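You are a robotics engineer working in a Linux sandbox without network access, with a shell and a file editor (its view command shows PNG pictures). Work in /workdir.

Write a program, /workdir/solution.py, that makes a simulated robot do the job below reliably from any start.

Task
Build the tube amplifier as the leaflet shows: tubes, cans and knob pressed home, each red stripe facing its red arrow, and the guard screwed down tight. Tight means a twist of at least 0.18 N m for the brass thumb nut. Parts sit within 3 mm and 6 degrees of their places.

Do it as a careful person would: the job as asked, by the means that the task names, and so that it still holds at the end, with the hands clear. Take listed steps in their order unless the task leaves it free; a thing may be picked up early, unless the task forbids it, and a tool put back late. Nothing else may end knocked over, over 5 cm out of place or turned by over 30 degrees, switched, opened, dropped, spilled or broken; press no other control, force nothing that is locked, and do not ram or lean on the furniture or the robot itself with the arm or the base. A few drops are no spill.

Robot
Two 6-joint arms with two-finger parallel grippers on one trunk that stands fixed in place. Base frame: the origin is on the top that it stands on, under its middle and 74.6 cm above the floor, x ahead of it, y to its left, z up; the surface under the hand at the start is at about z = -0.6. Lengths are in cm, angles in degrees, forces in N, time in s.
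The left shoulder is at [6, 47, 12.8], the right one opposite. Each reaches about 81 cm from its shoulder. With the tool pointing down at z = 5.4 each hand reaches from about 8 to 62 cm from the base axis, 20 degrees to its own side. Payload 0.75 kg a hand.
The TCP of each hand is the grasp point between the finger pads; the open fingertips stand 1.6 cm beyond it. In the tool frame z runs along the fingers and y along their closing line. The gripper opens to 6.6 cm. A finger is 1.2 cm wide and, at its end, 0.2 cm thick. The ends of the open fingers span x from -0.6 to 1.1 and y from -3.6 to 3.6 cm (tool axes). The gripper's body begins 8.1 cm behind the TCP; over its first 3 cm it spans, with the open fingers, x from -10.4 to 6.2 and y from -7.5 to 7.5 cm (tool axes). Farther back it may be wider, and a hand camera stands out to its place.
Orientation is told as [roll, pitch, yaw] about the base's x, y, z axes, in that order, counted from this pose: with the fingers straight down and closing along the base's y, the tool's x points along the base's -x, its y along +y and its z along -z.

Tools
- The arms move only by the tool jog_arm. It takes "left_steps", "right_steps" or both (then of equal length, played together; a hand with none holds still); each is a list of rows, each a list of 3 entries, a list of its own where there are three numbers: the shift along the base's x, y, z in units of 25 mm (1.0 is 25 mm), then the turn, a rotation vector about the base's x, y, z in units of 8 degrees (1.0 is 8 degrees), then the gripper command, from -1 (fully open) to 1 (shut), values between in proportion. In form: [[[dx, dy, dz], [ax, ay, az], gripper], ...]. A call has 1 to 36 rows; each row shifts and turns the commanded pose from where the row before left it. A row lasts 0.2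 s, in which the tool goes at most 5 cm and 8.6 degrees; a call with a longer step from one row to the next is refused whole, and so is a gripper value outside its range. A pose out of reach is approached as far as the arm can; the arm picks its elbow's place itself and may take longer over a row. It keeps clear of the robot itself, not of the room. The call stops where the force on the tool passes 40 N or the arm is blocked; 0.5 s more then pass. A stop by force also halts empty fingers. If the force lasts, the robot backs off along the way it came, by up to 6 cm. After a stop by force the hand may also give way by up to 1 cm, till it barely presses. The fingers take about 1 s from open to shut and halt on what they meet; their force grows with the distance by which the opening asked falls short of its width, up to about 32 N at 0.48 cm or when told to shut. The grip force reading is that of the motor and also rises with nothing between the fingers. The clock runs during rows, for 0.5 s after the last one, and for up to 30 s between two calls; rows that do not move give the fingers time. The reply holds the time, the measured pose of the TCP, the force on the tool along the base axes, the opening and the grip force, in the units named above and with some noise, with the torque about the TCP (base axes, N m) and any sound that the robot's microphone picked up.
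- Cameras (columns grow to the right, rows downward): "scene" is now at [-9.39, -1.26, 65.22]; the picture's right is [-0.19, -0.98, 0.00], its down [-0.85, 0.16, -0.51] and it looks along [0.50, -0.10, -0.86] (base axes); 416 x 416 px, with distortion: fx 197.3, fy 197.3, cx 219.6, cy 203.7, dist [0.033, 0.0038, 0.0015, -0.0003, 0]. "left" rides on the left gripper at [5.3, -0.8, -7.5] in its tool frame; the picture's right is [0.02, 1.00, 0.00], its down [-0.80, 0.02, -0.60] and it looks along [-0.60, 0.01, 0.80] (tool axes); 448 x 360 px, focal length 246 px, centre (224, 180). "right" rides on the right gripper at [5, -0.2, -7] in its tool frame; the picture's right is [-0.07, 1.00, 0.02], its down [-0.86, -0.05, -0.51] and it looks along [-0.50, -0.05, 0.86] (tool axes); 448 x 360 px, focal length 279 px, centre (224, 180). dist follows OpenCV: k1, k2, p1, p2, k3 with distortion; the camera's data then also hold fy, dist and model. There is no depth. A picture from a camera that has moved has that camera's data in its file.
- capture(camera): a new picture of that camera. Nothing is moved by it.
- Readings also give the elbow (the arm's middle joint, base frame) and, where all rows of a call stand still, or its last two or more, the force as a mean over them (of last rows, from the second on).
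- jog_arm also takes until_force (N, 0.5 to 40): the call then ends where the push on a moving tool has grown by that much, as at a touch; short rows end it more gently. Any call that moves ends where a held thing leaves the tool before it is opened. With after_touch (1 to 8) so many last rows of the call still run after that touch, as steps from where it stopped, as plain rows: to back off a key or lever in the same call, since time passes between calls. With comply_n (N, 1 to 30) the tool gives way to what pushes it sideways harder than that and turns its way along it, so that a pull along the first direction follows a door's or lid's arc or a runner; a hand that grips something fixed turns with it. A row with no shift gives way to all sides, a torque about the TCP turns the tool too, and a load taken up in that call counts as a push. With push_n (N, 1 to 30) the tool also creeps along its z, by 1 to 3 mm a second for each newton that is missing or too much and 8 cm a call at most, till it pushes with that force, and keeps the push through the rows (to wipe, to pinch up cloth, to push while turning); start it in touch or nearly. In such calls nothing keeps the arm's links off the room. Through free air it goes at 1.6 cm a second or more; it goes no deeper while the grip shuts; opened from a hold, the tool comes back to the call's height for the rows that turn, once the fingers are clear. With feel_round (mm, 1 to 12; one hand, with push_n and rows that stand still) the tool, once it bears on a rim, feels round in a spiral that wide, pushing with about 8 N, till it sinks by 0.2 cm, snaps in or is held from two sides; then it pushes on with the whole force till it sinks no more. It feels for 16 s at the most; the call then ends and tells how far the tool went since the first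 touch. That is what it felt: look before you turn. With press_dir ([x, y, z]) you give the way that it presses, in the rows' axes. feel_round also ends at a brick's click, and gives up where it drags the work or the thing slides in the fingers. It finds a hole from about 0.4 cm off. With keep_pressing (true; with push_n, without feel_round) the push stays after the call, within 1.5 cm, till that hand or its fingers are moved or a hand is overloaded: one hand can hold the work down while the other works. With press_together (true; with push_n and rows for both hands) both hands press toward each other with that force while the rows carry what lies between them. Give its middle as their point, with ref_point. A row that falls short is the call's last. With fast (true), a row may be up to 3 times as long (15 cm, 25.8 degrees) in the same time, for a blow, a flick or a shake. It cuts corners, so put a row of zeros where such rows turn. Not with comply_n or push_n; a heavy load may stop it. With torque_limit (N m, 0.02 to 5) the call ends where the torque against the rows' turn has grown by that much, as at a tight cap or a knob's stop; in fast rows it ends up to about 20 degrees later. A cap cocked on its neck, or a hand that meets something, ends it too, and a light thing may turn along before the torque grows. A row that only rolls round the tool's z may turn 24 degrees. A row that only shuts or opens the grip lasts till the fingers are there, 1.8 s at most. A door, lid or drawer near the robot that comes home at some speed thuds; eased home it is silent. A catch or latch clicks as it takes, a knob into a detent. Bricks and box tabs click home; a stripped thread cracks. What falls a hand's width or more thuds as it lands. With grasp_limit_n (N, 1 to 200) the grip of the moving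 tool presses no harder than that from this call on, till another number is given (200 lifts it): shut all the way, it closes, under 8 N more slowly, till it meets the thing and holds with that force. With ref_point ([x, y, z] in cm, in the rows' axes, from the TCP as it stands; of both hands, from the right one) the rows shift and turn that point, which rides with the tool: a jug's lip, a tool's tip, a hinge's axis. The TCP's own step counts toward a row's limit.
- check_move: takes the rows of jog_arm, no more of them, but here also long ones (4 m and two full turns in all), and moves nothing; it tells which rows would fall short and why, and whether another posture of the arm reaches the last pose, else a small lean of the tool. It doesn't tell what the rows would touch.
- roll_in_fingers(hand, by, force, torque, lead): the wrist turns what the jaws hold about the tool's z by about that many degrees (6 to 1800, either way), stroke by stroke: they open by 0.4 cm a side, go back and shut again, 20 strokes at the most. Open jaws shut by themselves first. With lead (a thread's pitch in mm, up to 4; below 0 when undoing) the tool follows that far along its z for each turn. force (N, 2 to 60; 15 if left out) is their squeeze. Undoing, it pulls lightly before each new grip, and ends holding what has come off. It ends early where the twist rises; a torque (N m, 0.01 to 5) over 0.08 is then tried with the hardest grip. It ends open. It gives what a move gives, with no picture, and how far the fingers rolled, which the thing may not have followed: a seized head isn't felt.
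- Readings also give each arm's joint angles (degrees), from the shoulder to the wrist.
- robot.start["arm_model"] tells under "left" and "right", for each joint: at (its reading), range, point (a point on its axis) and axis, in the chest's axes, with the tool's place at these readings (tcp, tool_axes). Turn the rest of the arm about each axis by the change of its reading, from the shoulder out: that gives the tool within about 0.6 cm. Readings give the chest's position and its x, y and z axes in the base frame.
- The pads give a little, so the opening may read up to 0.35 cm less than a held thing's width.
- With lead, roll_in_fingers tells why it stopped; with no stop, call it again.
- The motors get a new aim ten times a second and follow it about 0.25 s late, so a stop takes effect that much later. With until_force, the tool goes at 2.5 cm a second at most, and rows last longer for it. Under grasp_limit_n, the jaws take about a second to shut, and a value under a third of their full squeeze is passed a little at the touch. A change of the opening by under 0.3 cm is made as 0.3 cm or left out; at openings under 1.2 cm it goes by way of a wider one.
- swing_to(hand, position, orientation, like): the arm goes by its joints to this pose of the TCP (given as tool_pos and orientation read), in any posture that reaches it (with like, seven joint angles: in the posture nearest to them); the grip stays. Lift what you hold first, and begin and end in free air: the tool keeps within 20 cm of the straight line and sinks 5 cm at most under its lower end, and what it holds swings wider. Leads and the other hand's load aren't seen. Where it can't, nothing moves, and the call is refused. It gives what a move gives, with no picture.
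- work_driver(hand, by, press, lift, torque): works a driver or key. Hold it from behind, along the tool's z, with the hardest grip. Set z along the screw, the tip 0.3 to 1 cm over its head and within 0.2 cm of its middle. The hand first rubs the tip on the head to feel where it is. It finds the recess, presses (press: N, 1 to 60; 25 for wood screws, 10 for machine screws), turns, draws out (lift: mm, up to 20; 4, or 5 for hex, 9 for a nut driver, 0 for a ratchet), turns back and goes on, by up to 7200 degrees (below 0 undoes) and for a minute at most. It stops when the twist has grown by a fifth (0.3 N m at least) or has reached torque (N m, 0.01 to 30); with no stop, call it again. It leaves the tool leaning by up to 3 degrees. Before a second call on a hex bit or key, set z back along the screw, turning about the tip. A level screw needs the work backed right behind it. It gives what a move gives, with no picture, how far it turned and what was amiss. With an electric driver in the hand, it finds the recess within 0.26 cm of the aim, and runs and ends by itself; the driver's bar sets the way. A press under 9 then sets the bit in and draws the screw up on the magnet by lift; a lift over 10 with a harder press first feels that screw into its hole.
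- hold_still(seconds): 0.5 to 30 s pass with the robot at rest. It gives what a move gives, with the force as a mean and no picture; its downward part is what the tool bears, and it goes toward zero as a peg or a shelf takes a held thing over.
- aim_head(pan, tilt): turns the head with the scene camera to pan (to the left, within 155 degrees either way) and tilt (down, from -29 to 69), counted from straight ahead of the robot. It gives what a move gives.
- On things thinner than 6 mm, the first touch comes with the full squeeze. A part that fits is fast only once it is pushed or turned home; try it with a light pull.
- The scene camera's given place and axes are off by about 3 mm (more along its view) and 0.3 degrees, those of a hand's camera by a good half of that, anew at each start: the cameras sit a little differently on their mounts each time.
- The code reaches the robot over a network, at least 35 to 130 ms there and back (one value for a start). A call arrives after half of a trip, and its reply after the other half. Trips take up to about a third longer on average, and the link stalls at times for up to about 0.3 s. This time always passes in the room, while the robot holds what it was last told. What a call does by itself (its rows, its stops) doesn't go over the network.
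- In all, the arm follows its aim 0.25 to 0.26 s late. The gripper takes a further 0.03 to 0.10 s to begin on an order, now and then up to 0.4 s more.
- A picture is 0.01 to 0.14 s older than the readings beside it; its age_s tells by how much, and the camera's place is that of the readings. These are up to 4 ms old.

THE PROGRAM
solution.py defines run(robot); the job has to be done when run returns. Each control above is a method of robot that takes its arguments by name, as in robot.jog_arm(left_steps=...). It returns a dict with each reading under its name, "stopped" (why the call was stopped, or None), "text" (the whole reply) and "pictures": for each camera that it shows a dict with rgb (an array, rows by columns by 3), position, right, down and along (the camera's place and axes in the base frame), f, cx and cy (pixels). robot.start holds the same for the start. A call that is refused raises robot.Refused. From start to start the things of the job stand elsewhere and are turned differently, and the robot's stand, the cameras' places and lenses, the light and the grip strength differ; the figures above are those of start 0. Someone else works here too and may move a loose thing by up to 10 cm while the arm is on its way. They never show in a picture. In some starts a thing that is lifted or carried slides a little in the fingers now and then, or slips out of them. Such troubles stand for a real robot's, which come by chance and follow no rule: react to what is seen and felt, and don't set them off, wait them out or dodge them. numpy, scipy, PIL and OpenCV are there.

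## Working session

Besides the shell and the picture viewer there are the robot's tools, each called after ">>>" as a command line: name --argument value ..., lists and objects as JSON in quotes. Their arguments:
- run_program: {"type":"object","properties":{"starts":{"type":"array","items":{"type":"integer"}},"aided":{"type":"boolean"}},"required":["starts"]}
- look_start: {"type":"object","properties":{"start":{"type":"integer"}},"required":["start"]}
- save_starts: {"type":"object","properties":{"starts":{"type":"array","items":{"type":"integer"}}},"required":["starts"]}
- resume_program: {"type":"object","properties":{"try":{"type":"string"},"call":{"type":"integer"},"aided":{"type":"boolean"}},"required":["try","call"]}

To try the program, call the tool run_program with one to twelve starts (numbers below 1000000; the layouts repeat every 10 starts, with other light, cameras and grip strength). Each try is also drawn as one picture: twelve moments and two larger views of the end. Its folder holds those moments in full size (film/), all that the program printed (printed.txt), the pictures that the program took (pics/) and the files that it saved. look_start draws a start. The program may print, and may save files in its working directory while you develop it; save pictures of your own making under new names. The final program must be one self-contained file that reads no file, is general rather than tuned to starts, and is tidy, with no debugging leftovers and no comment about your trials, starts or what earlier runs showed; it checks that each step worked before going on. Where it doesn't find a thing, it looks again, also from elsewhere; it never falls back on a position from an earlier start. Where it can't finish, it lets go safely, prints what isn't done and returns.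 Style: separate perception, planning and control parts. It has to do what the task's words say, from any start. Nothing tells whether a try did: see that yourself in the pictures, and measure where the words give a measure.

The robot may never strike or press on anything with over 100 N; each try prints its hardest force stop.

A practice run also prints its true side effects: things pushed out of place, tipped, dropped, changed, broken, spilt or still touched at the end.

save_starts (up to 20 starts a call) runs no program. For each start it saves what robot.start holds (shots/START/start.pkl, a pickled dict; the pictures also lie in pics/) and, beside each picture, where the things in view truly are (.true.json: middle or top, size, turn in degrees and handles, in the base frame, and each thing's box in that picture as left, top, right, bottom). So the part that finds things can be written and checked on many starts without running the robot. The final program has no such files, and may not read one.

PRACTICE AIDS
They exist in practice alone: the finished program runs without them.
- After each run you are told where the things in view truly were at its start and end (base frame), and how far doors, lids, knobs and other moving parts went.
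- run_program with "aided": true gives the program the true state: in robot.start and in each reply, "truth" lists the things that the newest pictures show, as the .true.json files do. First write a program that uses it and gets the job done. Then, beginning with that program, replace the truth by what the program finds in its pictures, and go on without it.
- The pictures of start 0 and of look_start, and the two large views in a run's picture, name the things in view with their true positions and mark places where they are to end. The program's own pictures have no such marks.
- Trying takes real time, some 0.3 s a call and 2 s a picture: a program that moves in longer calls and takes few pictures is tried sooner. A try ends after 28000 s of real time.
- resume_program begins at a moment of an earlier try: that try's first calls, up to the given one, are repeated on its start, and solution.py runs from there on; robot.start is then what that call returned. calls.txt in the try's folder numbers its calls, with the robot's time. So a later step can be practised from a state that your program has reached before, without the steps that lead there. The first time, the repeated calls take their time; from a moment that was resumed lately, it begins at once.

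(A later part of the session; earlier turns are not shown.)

```bash
cd /workdir && cat dev/util.py dev/e11.py dev/e12.py dev/mock.py dev/lg.sh
```

```text
import pickle, time, os, traceback
np.set_printoptions(precision=2, suppress=True, linewidth=200)
_LOG = []
def log(*a):
    with open('log.txt', 'a') as f: f.write(' '.join(map(str, a)) + '\n')
def print(*a): pass
class Spy:
    """records the replies of the robot"""
    def __init__(s, robot):
        s._r = robot; s.start = robot.start; s.Refused = robot.Refused; s.truth = {}; s.n = 0; s.clock = 0; s.ch = next((t for t in robot.start.get('truth') or [] if t['name'] == 'amplifier chassis'), dict(centre=[0, 0, 0], foot_top_z=[0, 0], yaw=0))
        s._note(robot.start)
    def _note(s, r):
        if r.get('truth'): s.truth = r['truth']
        s.clock = r.get('clock', s.clock)
    def __getattr__(s, name):
        def call(**kw):
            r = getattr(s._r, name)(**kw); s.n += 1; s._note(r)
            known = ('stops so far', 'clock', 'left_', 'right_', 'chest', 'head pan', 'taken', 'heard: snap', 'left joints allow', 'right joints allow', 'every row')
            extra = [l for l in r['text'].split('\n') if not l.startswith(known)]
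            if extra and name != 'check_move': log('   #', s.n, name, s.clock, ' | '.join(extra)[:260])
            return r
        return call
def true_things(robot, name): return [t for t in robot.truth if t['name'] == name]
def keep(view, tag, **kw):
    os.makedirs('views', exist_ok=True)
    pickle.dump(dict(rgb=view.rgb, pose=view.pose, f=view.focal, c=view.centre + .5, clear=np.packbits(view.clear), tag=tag, **kw), open(f'views/{len(_LOG):03d}.pkl', 'wb'))
    _LOG.append(dict(hand=kw['hand'])); return len(_LOG) - 1
TAG = ['']; RIG = []; _SHOWN = []
_look = Lookout.look
def _spy_look(self, arm):
    v = _look(self, arm); o = self.rig.other(arm); RIG[:] = [self.rig]; W = self.world
    v.index = keep(v, TAG[0], hand=arm.hand, foot=arm.kinematics.foot, offset=arm.kinematics.offset, motors=arm.motors, tool=arm.pose, other=o.pose, gains=arm.colour_gains, opening=arm.opening, clock=arm.robot.clock, call=arm.robot.n, truth=arm.robot.truth,
                   chassis=W.chassis, board=W.board, scale=W.scale, parts=[(p.kind.name, p.pose, bool(p.seat), p is arm.load, p is o.load) for p in W.parts], screens=[(s.pose, s.half, s.round) for s in v.screens]); return v
Lookout.look = _spy_look
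def show(view, kind, pose, text=''):
    W = RIG[0].world; im = cv2.resize(view.rgb, None, fx=2, fy=2, interpolation=cv2.INTER_CUBIC)
    for k, p in zip(*((kind, pose) if isinstance(kind, list) else ([kind], [pose]))):
        for q in view.pixels(apply(p, visible_edges(k, W.scale, p, view).points)): cv2.circle(im, tuple(((q + .5) * 32 - 8).astype(int).tolist()), 22, (255, 0, 255), -1, cv2.LINE_AA, 4)
    cv2.putText(im, f'{view.index} {_LOG[view.index]["hand"]} {TAG[0]} {text}', (4, 26), 0, .9, (255, 255, 0), 2)
    os.makedirs('shown', exist_ok=True); cv2.imwrite(f'shown/{len(_SHOWN):03d}.jpg', im[..., ::-1]); _SHOWN.append(1)
def rel(arm, goal):
    d = untwist(inverse(goal) @ arm.load.pose); R = goal[:3,:3]
    return np.r_[R @ d[:3], R @ d[3:]]
def desc(g): return f'{angle_between(axis_of(g),-Z):.0f}@{apply(g,[.3,0,.6]).round(1).tolist()}'.replace(' ','')
NAMES={'can':'capacitor can','large tube':'large vacuum tube','small tube':'small vacuum tube','knob':'volume knob','pillar':'guard pillar','thumb nut':'brass thumb nut','guard':'tube guard'}
def _true(robot, kind, pose):
    W = RIG[0].world; ch = true_things(robot, 'amplifier chassis')
    if ch: robot.ch = ch[0]
    off = origin(W.chassis) - [*robot.ch['centre'][:2], robot.ch['foot_top_z'][0] + W.scale * CHASSIS.HEIGHT]
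    c = apply(pose, W.scale * Z * (.25 if kind is GUARD else (kind.length + kind.bottom) / 2))
    t = min(true_things(robot, NAMES[kind.name]), key=lambda t: norm(t['centre'] + off - c), default=None)
    return (c, t['centre'] + off, t) if t else (c, c * np.nan, dict(tilt=np.nan, yaw=np.nan))
def true_error(arm, pose):
    c, tc, t = _true(arm.robot, arm.load.kind, pose)
    return np.r_[(c - tc) @ arm.pose[:3, :3], angle_between(axis_of(pose), Z) - t['tilt']].round(1)
def true_state(robot, part):
    W = RIG[0].world; c, tc, t = _true(robot, part.kind, part.pose)
    home = min((_true(robot, part.kind, W.seat_pose(s))[0] for s in SEATS if s.kind is part.kind), key=lambda h: norm(h - c))
    return '' if np.isnan(tc[0]) else f"T{(tc - home).round(1)} t{t['tilt']} y{wrap(t['yaw'] - robot.ch['yaw']):.0f}"
def joint_state(arm):
    tau = arm.kinematics.jacobian(arm.motors).T @ np.r_[np.array(arm.reply[arm.hand + '_force']) / 100, arm.torque]
    if arm.strain is None: return ''
    return f"{(arm.aim(arm.course, arm.sense) + arm.strain - arm.aim(arm.q, 0))[[1, 2, 4]].round(1)} {(-tau / arm.STIFFNESS)[[1, 2, 4]].round(1)}"
def guarded(f):
    def run(robot):
        try: f(Spy(robot))
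        except Exception: log(traceback.format_exc()); print(traceback.format_exc()[-200:])
        import resource; log('rss', resource.getrusage(0).ru_maxrss // 1000, 'cpu', round(time.process_time()))
    return run
def restore(robot, path):
    """the assembly as it stood when a saved view was taken"""
    v = pickle.load(open(path, 'rb')); K = {k.name: k for k in (CAN, LARGE_TUBE, SMALL_TUBE, KNOB, PILLAR, NUT, GUARD)}
    first = pickle.load(open(os.path.dirname(path) + '/../model.pkl' if os.path.exists(os.path.dirname(path) + '/../model.pkl') else '/workdir/shots/0/start.pkl', 'rb'))
    robot.start = dict(robot.start, arm_model=first['arm_model'], pictures={})
    if 'left_opening' not in robot.start: robot.start.update({k: x for k, x in robot.hold_still(seconds=.5).items() if k != 'pictures'})
    robot.ch = next((t for t in v['truth'] if t['name'] == 'amplifier chassis'), robot.ch)
    A = Assembly(robot); W = A.world = A.rig.world = A.lookout.world = World(v['scale'], v['chassis'], v['board']); RIG[:] = [A.rig]
    k = int(path[-7:-4])
    for arm in A.rig.arms.values():
        u = next(u for u in (pickle.load(open(path[:-7] + f'{j:03d}.pkl', 'rb')) for j in range(k, -1, -1)) if u['hand'] == arm.hand)
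        arm.kinematics.offset = wrap(arm.kinematics.joints(u['tool']) - u['motors']); arm.mount = inverse(u['tool']) @ u['pose']; arm.colour_gains = u['gains']
        if 'foot' in u: arm.kinematics.foot, arm.kinematics.offset = u['foot'], u['offset']
    for name, pose, seated, mine, others in v['parts']:
        p = Part(K[name], pose); W.parts.append(p)
        if seated: p.seat, p.fast = min((s for s in SEATS if s.kind is p.kind), key=lambda s: norm(origin(W.seat_pose(s) - pose))), True
        arm = A.rig.arms[v['hand']]
        for a in [arm] * mine + [A.rig.other(arm)] * others: a.hold(p); a.asked_opening = 0.0
    A.lookout.calibration = Calibration(A.rig.arms, W)
    A.handler = Handler(A.rig, A.lookout, Planner(list(A.rig.arms.values()), W)); A.fitter = Fitter(A.handler)
    return A
@guarded
def run(robot):
    A = Assembly(robot); A.ATTEMPTS = 3; A.prepare(); y = A.world.chassis[1, 3]
    for seat in SEATS[7:] if int(abs(y)) % 2 == 0 else SEATS[:7]:
        try: A.fill(seat)
        except Setback as e: log('GIVEUP', e); A.withdraw()
    A.withdraw(); log('END', robot.n, robot.clock, A.unfinished())
@guarded
def run(robot):
    A = restore(robot, '/workdir/runs/018_start3/views/057.pkl'); F = A.fitter; part = A.world.occupant(SEATS[-2])
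    turning = F.planner.turning(part); arm = turning.arm; h = arm.hand
    def L(t):
        ch = true_things(robot, 'amplifier chassis'); ch = ch[0] if ch else robot.ch
        log(t, origin(arm.pose - tool).round(1), round(arm.q[5], 1), true_state(robot, part), ch['yaw'], arm.torque[2])
    tool = F.straddle(part, turning); tool = shift(z=.2) @ tool
    for k in range(6):
        arm.roll(-130 - arm.kinematics.side * arm.q[5]); arm.relax(); tool = tool @ turn('z', heading((inverse(tool) @ arm.pose)[:3, 0])); arm.settle(tool, Z)
        arm.set_opening(0.0, grasp_limit_n=200); L('shut')
        free = arm.roll(270, 1.8, torque_limit=.15); L(f'rolled {robot.clock}')
        if not free: break
        arm.relax(); arm.set_opening(3.4)
    arm.relax(); arm.roll(-30, 1); L('back'); arm.relax()
    for k in range(22):
        arm.roll(2, .5); tw = arm.twist(); L(f'tw {tw:.2f}')
        if tw > .35: break
    arm.relax(); arm.dip(1, 12); L('push')
    for k in range(14):
        arm.roll(1, .5); tw = arm.twist(); L(f'tw {tw:.2f}')
        if tw > .45: break
    arm.read(robot.hold_still(seconds=2)); L(f'still {arm.twist():.2f}')
    arm.relax(); arm.set_opening(3.4); arm.rise(3); L('end')
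import sys,os,pickle,time,traceback
os.makedirs('/tmp/mock',exist_ok=True); os.chdir('/tmp/mock')
exec(open('/workdir/solution.py').read())
VERB=len(sys.argv)>2; LINES=[]
def log(*a): LINES.append(' '.join(map(str,a)))
def show(*a): pass
def keep(*a,**k): return 0
true_state=true_error=lambda *a:''
KINDS={k.name:k for k in (CAN,LARGE_TUBE,SMALL_TUBE,KNOB,PILLAR,NUT,GUARD)}
class Fake:
    class Refused(Exception): pass
    def __init__(s):
        s.start=pickle.load(open('/workdir/shots/0/start.pkl','rb')); s.n=0; s.clock=0; s.truth=[]; s.turns=0; s.g={}
        s.k={h:Kinematics(h,s.start) for h in HANDS}; s.pose={h:s.k[h].tool(PARKED) for h in HANDS}; s.open={h:6.6 for h in HANDS}
        s.start.update(s.reply())
    def reply(s,**kw):
        r=dict(stopped=None,text='',pictures=s.start['pictures']); s.n+=1
        for h in HANDS:
            q=s.k[h].joints(s.pose[h]); assert np.isfinite(q).all()
            r.update({h+'_joint angles':np.insert(q,2,0),h+'_tool_pos':origin(s.pose[h]).copy(),h+'_orientation':Rotation.from_matrix(s.pose[h][:3,:3]@np.diag([-1,1,-1])).as_euler('xyz',degrees=True),h+'_opening':s.open[h],h+'_ft_torque':[0,0,0],h+'_force':[0,0,0],h+'_grip_force':0})
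        r.update(kw); return r
    def jog_arm(s,**kw):
        for h in HANDS:
            for d,a,g in kw.get(h+'_steps',[]):
                assert norm(np.array(d))<=2 and norm(np.array(a))<=1.075
                p=s.pose[h]; p[:3,3]+=2.5*np.array(d); p[:3,:3]=Rotation.from_rotvec(8*np.array(a),degrees=True).as_matrix()@p[:3,:3]; s.clock+=.2
                near=[2*q.kind.solids()[0].half[1]*s.W.scale-.2 for q in s.W.parts if s.W.shape_of(q)[0].distance(apply(p,[.3,0,1.0]))<.45]
                if g!=s.g.get(h): s.open[h]=max([(1-g)*3.3]+near[:1]); s.g[h]=g
        s.clock=round(s.clock+.6,1)
        if 'torque_limit' in kw:
            s.turns+=1
            if s.turns%5 in (4,0): return s.reply(stopped='torque')
        return s.reply()
    def __getattr__(s,n): return lambda **k: s.reply()
Arm.aim=lambda s,q,sense:q-s.kinematics.offset
_dip,_roll=Arm.dip,Arm.roll
def dip(s,travel,force,firm=False):
    h=_dip(s,travel-(.6 if travel>1.25 and force==6 and sys._getframe(1).f_locals.get('depth')==.6 and sys._getframe(1).f_locals.get('hover')==.8 else .5 if force!=6 else 0),force,firm); s.snapped=force>30; return h
def roll(s,angle,speed=4.4):
    t=_roll(s,angle,speed); s.robot.turns+=1; return .3 if speed<1 else .1*(s.robot.turns%6>3)
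Arm.dip,Arm.roll=dip,roll
recognise=lambda kind,scale,guess,*a:Sight(1.0,kind,guess)
search_pose=lambda kind,scale,guess,*a:Fit(guess,None,1,100)
likeness=lambda *a:1.0
Lookout.drift=lambda s,v:np.eye(4)
def read_stripe(s,part,views):
    if not part.kind.keyed: return 0.0
    if not hasattr(part,'stripe'): part.stripe=RNG.uniform(-180,180)
    p=part.pose@turn('z',part.stripe); sq=max([unit((v.eye-origin(p))@p[:3,:2])[0] for v in views if v.sees(apply(p,STRIPE)).any()]+[0])
    if sq>.2: part.pose,part.stripe,part.oriented=p,0,True
    return sq
Lookout.read_stripe=read_stripe
for n in map(int,sys.argv[1].split(',')):
    RNG=np.random.default_rng(n); t0=time.time(); LINES.clear()
    sc,ch,bd,P=pickle.load(open(f'/workdir/dev/world{n%10}.pkl','rb')); W=World(sc,ch,bd,[Part(KINDS[k],p) for k,p in P])
    R=Fake(); R.W=W; A=Assembly(R)
    def find_work(s): s.world=s.rig.world=W
    Lookout.find_work=find_work; Lookout.find_parts=lambda s:None
    out=f'{n}:'
    try:
        A.prepare(); A.ATTEMPTS=2
        for seat in SEATS:
            k=len(LINES)
            try: A.fill(seat)
            except Setback as e: A.withdraw()
            new=[l.split() for l in LINES[k:]]
            out+=' '+seat.name[:2]+''.join({'pick':'P'+l[1],'pass':'H','set':'D','hold':'.','SETBACK':'\n   !'+' '.join(l[3:])+'\n','straddle':f'S{l[1:4]}'}.get(l[0],'') for l in new if len(l)>1)
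        A.withdraw()
    except Exception: out+=traceback.format_exc()[-700:]
    sys.stdout.write(out+f' | {R.n} {R.clock:.0f} cpu {time.time()-t0:.0f}\n'); open(f'/tmp/mock/log{n}.txt','w').write('\n'.join(LINES))
#!/bin/sh
sed 's/  */ /g; s/\[ /[/g; s/ \]/]/g; s/\([^0-9]\)0\.\([0-9]\)/\1.\2/g' /workdir/runs/$1/log.txt | cut -c1-${2:-260}
```

```bash
cd /workdir && for s in 0 1 3 4; do echo "--- $s"; dev/lg.sh 018_start$s 190 | awk '/^== guard/,/^== thumb nut by V1/' | grep -v -e chassis -e confirm -e take -e ' at ' -e shut | head -24; done
```

```text
--- 0
== guard 265 571.1 26
 pick .4 right 0@[.0,.0,.3] 6.0 [27.85 -37.29 1.78]
 hold 59 [.01 -.02 -.03 .02 -.24 .24] .48 .48 1 err [.1 0. -0. .1] [.1 0. -0. .3]
 seating cost .3
 hold 60 [-0. 0. .02 .06 -.04 .06] .48 .38 1 err [.1 0. .1 .2] [.1 0. .1 .1]
 hover T[-.7 -.1 2.4] t1 y0
 dip 0:1/1 0:32/4 0:58/2 0:85/7 0:85/7 3:85/7 7:86/7 i 3 [-9. -10. 5.]
 rim [-.69 -.05 1.51] T[-.7 0. 1.6] t0 y0
 hover T[0. 0. 2.] t1 y0
 dip 0:19/1 0:50/2 0:73/5 0:73/5 3:77/5 2:128/6 0:202/12 i 1 [-9. -9. -4.]
 felt 1.55 [.05 -.01 -.03] T[.1 .1 0.] t2 y0
 dip 0:5/2 1:7/5 3:9/4 i 4 [-6. -5. 6.]
 pushed [.05 0. -.1] T[0. .1 0.] t2 y0
 released T[0. .1 0.] t0 y0
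== thumb nut by V1 317 660.0 34
--- 1
== guard 199 454.9 16
 pick 1.6 left 26@[-.0,.0,.3] 6.0 [23.44 -18.36 1.83]
 hold 50 [.01 -.03 -.05 -.03 -.01 .07] .32 .3 1 err [.1 .3 -0. .9] [.1 .2 -.1 .9]
 seating cost 1.1
 hold 51 [.01 -0. 0. -.08 .19 .06] .24 .23 1 err [-.1 0. .1 -.7] [-.1 0. .1 -.6]
 hover T[-.3 -.5 2.6] t2 y-1
 dip 0:11/1 2:19/5 0:68/15 1:90/12 2:94/12 5:94/13 7:94/12 i 1 [2. -1. 11.]
 rim [-.29 -.69 1.53] T[-.2 -.7 1.7] t1 y-1
 hover T[-0. 0. 2.2] t2 y0
 dip 0:19/7 0:47/8 0:78/7 1:92/4 0:124/10 1:146/11 0:174/6 0:203/8 i 3 [-4. 4. 0.]
 felt 1.52 [.04 -.05 .01] T[.1 -.1 .1] t1 y-1
 dip 0:0/2 2:3/5 3:10/5 i 4 [-1. 2. 6.]
 pushed [.05 -.1 -.1] T[.1 -.1 -0.] t1 y-1
 released T[.1 -.1 -0.] t0 y0
== thumb nut by V1 254 558.0 24
--- 3
== guard 199 436.6 16
 pick .5 left 9@[-.0,.0,.3] 5.9 [22.81 -8.13 1.66]
 hold 48 [-.03 -0. .04 .17 -.16 .09] .73 .68 1 err [.1 -.1 -0. -.4] [0. -.1 0. -.6]
 seating cost .3
 hold 49 [.07 0. .18 .15 -.07 .03] .5 .5 1 err [-.1 -0. -.2 .3] [-.1 -0. 0. .3]
 hover T[.7 -0. 2.4] t1 y-180
 dip 0:3/1 1:12/6 0:49/9 1:69/5 2:84/4 7:85/4 i 4 [-1. -0. 8.]
 rim [.76 -.06 1.58] T[.8 -0. 1.6] t0 y-180
 hover T[-0. .1 2.] t1 y-180
 dip 0:14/10 2:28/17 2:61/6 0:104/8 2:116/10 3:142/11 6:159/13 i 4 [3. -2. 6.]
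 felt 1.15 [-.07 -.01 .43] T[-0. .1 .4] t1 y-180
 dip 0:-0/7 3:6/8 1:29/1 3:37/2 4:37/2 i 4 [2. -1. 5.]
 pushed [-.03 -.03 .06] T[-0. .1 .1] t1 y-180
 released T[-0. .1 0.] t0 y-180
== thumb nut by V1 253 529.1 24
--- 4
== guard 265 562.2 26
 pick 1.5 left 26@[.0,.0,.3] 5.8 [26.5 -17.52 1.53]
 hold 58 [.19 -0. -.08 -.15 .05 .31] .43 .44 1 err [-.1 .2 -.2 .7] [.1 .2 -.3 .7]
 seating cost 1.0
 hold 59 [.02 -0. -.02 -.04 .31 .07] .46 .46 1 err [-.1 -0. 0. -.8] [-.1 -0. 0. -.5]
 hover T[-.6 0. 2.4] t1 y-180
 dip 0:9/11 0:46/11 1:58/9 1:89/4 5:89/5 7:90/4 i 2 [6. -6. 14.]
 rim [-.6 -.03 1.45] T[-.6 0. 1.5] t0 y-180
 hover T[-0. .1 2.] t1 y-180
 dip 0:18/11 0:43/14 2:44/14 3:77/11 1:139/3 2:149/1 3:174/1 5:187/2 7:187/2 i -3 [-5. 1. 6.]
 felt 1.36 [.09 -.03 .07] T[.1 0. .1] t2 y-180
 dip 0:16/1 3:16/2 4:16/3 i 1 [-7. 3. 3.]
 pushed [.08 0. -.1] T[.1 0. -.1] t2 y-180
 released T[.1 0. -.1] t0 y-180
== thumb nut by V1 318 656.6 34
```

```bash
cd /workdir && dev/lg.sh 022_start3 150 | tail -32 | head -24; cat src/50_routes.py src/35_calibration.py
```

```text
tw .13 [0. -0. -.1] 88.0 T[-.1 -0. -0.] t0 y14 -92.0 .12
tw .20 [0. -0. -.1] 86.4 T[-.1 -0. -0.] t0 y12 -92.0 .13
tw .17 [0. -0. -.1] 84.2 T[-.1 -0. -0.] t0 y10 -92.0 .16
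tw .20 [0. -0. -.1] 82.4 T[-.1 -0. -0.] t0 y8 -92.0 .09
tw .21 [0. -0. -.1] 80.5 T[-.1 -0. -0.] t0 y6 -92.0 .19
tw .20 [0. -0. -.1] 78.4 T[-.1 -0. -0.] t0 y4 -92.0 .18
tw .24 [0. -0. -.1] 76.6 T[-.1 -0. -0.] t0 y2 -92.0 .19
tw .22 [0. -0. -.1] 74.5 T[-.1 -0. -0.] t0 y0 -92.0 .24
tw .27 [0. -0. -.1] 72.8 T[-.1 -0. -0.] t0 y-1 -92.0 .26
tw .30 [0. -0. -.1] 70.9 T[-.1 -0. -0.] t0 y-2 -92.0 .33
tw .28 [0. -0. -.1] 68.8 T[-.1 -0. -0.] t0 y-4 -92.0 .32
tw .31 [0. -0. -.1] 67.0 T[-.1 -0. -0.] t0 y-5 -92.0 .39
tw .37 [0. -0. -.1] 65.3 T[-.1 -0. -0.] t0 y-6 -92.0 .39
 dip 1:0/1 5:1/2 10:2/1 13:2/1 i 4 [1. -1. 21.]
push [0. -0. -.1] 66.0 T[-.1 -0. -0.] t0 y-6 -92.0 .07
tw .26 [0. -0. -.1] 65.8 T[-.1 -0. -0.] t0 y-6 -92.0 .15
tw .28 [0. -0. -.2] 64.9 T[-.1 -0. -0.] t0 y-6 -92.0 .28
tw .29 [0. -0. -.2] 64.0 T[-.1 -0. -0.] t0 y-7 -92.0 .33
tw .28 [0. -0. -.3] 62.9 T[-.1 -0. -0.] t0 y-7 -92.0 .31
tw .29 [-0. -.1 -.3] 62.0 T[-.1 -0. -0.] t0 y-7 -92.0 .32
tw .28 [-0. -.1 -.3] 60.9 T[-.1 -0. -0.] t0 y-7 -92.0 .33
tw .28 [-0. -.1 -.3] 59.9 T[-.1 -0. -0.] t0 y-7 -92.0 .34
tw .26 [-0. -.1 -.3] 58.8 T[-.1 -0. -0.] t0 y-7 -92.0 .31
tw .26 [-.1 -.1 -.4] 57.8 T[-.1 -0. -0.] t0 y-7 -92.0 .29
# ======================================================================================
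# Planning: free ways and viewpoints for an arm
# ======================================================================================

JOINT_EFFORT = np.array([1.2, 1.2, 1.0, 0.6, 0.7, 0.45]) / 100


def effort(change):
    return norm(change * JOINT_EFFORT)


class Space:
    """The room that an arm has, with its fingers at some opening and perhaps a load in them."""

    def __init__(self, kinematics, solids, opening, load=None):
        self.kinematics, self.solids = kinematics, solids
        self.hand = hand_balls(opening) if load is None else np.concatenate([hand_balls(opening), load])

    def gaps(self, q, enough=3.0):
        links = self.kinematics.links(q)
        balls = np.concatenate([carry(links[5], self.hand), carry(links[2], FOREARM_BALLS)], -2)
        return clearance(balls, self.solids, enough)

    def detours(self, start, goal, count, rng):
        """Postures to go by: above either end, and scattered about the direct way."""
        ends = self.kinematics.tool(np.array([start, goal]))
        raised = [shift(z=height) @ ends @ shift(z=-back) for height, back in ((5, 0), (12, 0), (0, 6), (6, 10))]
        between = start + rng.uniform(0, 1, (count, 1)).round(1) * (goal - start)
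        scatter = (rng.normal(0, 1, (count, 6)) * [15, 10, 15, 20, 20, 15] - [0, 25, 0, 0, 0, 0])
        q = np.concatenate([self.kinematics.joints(np.concatenate(raised)),
                            between + scatter * rng.uniform(0.2, 1 + count / 200, (count, 1))])
        return q[self.kinematics.slack(q) > 0]

    def route(self, start, goal, margin=1.6):
        """Joint waypoints from start to goal that keep the margin, or None. Near the ends, where
        the gap may be smaller, the way has to lead out into the open."""
        ends = origin(self.kinematics.tool(np.array([start, goal])))
        end_gaps = self.gaps(np.array([start, goal]))

        def free(q):
            away = norm(origin(self.kinematics.tool(q))[:, None] - ends)
            return self.gaps(q) >= np.minimum((end_gaps - 0.25 + 0.15 * away).min(1), margin)

        rng = np.random.default_rng(0)
        for count in (40, 150, 400):
            nodes = self.detours(start, goal, count, rng)
            nodes = np.concatenate([[start, goal], nodes[free(nodes)]])
            lengths = effort(nodes[:, None] - nodes) + 0.08
            checked = set()
            for _ in range(3 * count):
                before = dijkstra(lengths, indices=1, return_predecessors=True)[1]
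                if before[0] < 0:
                    break
                way = [0]
                while way[-1] != 1:
                    way.append(before[way[-1]])
                for a, b in set(zip(way, way[1:])) - checked:
                    if not free(np.linspace(nodes[a], nodes[b], int(60 * lengths[a, b]))).all():
                        lengths[a, b] = lengths[b, a] = np.inf
                        break
                    checked.add((a, b))
                else:
                    return nodes[way[1:]]
        return None

    def viewpoints(self, mount, target, distances, slants):
        """Postures in which the hand's camera sees the target past the fingers, and the ways
        from the target to the camera. Slants are counted from straight above."""
        azimuth, slant, distance, roll = grid(np.arange(0, 360, 20), slants, distances, np.arange(0, 360, 30))
        gazes = (shift_by(target) @ turn("z", azimuth) @ turn("y", 180 - slant) @ shift(z=-distance)
                 @ turn("z", roll))
        q = self.kinematics.joints(gazes @ turn("y", 12) @ shift_by(-origin(mount)))
        usable = self.kinematics.slack(q) > 4
        for solid in self.solids:
            if solid.distance(target) > 0.2:
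                usable &= ~solid.hides(origin(gazes), target)
        usable[usable] = self.gaps(q[usable]) > 2.0
        return q[usable], origin(gazes[usable]) - target
# ======================================================================================
# Perception: calibration of arms and hand cameras on the board and the chassis
# ======================================================================================

# seen: a shape at nominal size in the camera's frame;
# target: 0 for the board, then one number for each place at which the chassis has stood
Sighting = namedtuple("Sighting", "hand motors seen information target")


class Calibration:
    """Finds joint offsets, camera mounts, the tilt of the arms' feet, the kit's scale and its poses together."""

    # how far an arm may be off: joint offsets, then shift and turn of its foot and of its camera
    ARM_SPREAD = np.r_[[0.7, 0.7, 0.7, 3, 3, 3], [0.15, 0.15, 0.15, 0.35, 0.35, 0.01], [0.2] * 6]
    ENCODER_NOISE = 0.035

    def __init__(self, arms, world):
        self.arms, self.world = arms, world
        self.first_scale = world.scale
        self.guesses = [world.board, world.chassis]
        self.sightings = []
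        self.state = np.zeros(2 * len(self.ARM_SPREAD) + 2 + 3 * len(self.guesses))

    def adopt(self, state):
        """Sets the arms and the world to this state; returns the targets' poses in it."""
        for arm, values in zip(self.arms.values(), state[:36].reshape(2, -1)):
            arm.kinematics.offset, foot, mount = np.split(self.ARM_SPREAD * values, 3)
            arm.kinematics.foot = shift_by(arm.kinematics.shoulder) @ twist(foot)
            arm.mount = arm.given_mount @ twist(mount)
        self.world.scale = self.first_scale * (1 + 0.04 * state[36])
        x, y, yaw = state[38:].reshape(-1, 3).T
        poses = np.array(self.guesses) @ shift(2 * x, 2 * y) @ turn("z", 4 * yaw)
        poses[:, 2, 3] = self.guesses[0][2, 3] + state[37]
        poses[1:, 2, 3] += CHASSIS.HEIGHT * self.world.scale
        self.world.board, self.world.chassis = poses[0], poses[-1]
        return poses

    def add_place(self, chassis):
        """Notes that the chassis has been moved to about this pose."""
        self.guesses.append(chassis)
        self.state = np.r_[self.state, 0, 0, 0]
        self.adopt(self.state)

    def add(self, arm, motors, view, shape, fit):
        seen = inverse(view.pose) @ fit.pose
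        seen[:3, 3] /= self.world.scale
        wobble = arm.kinematics.jacobian(motors, origin(fit.pose)) * self.ENCODER_NOISE
        back = fit.pose[:3, :3].T
        wobble = np.vstack([back @ np.radians(wobble[:3]), back @ wobble[3:]])
        covariance = (np.linalg.inv(fit.information + 1e-3 * np.eye(6)) + wobble @ wobble.T
                      + np.diag(np.square([0.01, 0.01, 0.02, 0.05, 0.05, 0.02])))
        target = 0 if shape is BOARD else len(self.guesses) - 1
        self.sightings.append(Sighting(arm.hand, motors, seen, np.linalg.inv(covariance), target))

    def solve(self):
        roots = np.array([np.linalg.cholesky(s.information).T for s in self.sightings])
        motors = np.array([s.motors for s in self.sightings])
        hands = np.array([s.hand for s in self.sightings])

        def residuals(state):
            poses = self.adopt(state)
            seen = np.array([s.seen for s in self.sightings])
            seen[:, :3, 3] *= self.world.scale
            for hand, arm in self.arms.items():
                own = hands == hand
                seen[own] = arm.camera(motors[own] + arm.kinematics.offset) @ seen[own]
            errors = untwist(inverse(poses[[s.target for s in self.sightings]]) @ seen)
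            return np.concatenate([(roots @ errors[..., None]).ravel(), state])

        self.state = least_squares(residuals, self.state, loss="soft_l1", f_scale=2.5, max_nfev=10).x
        self.misfit = residuals(self.state)[:-len(self.state)].reshape(-1, 6)
```

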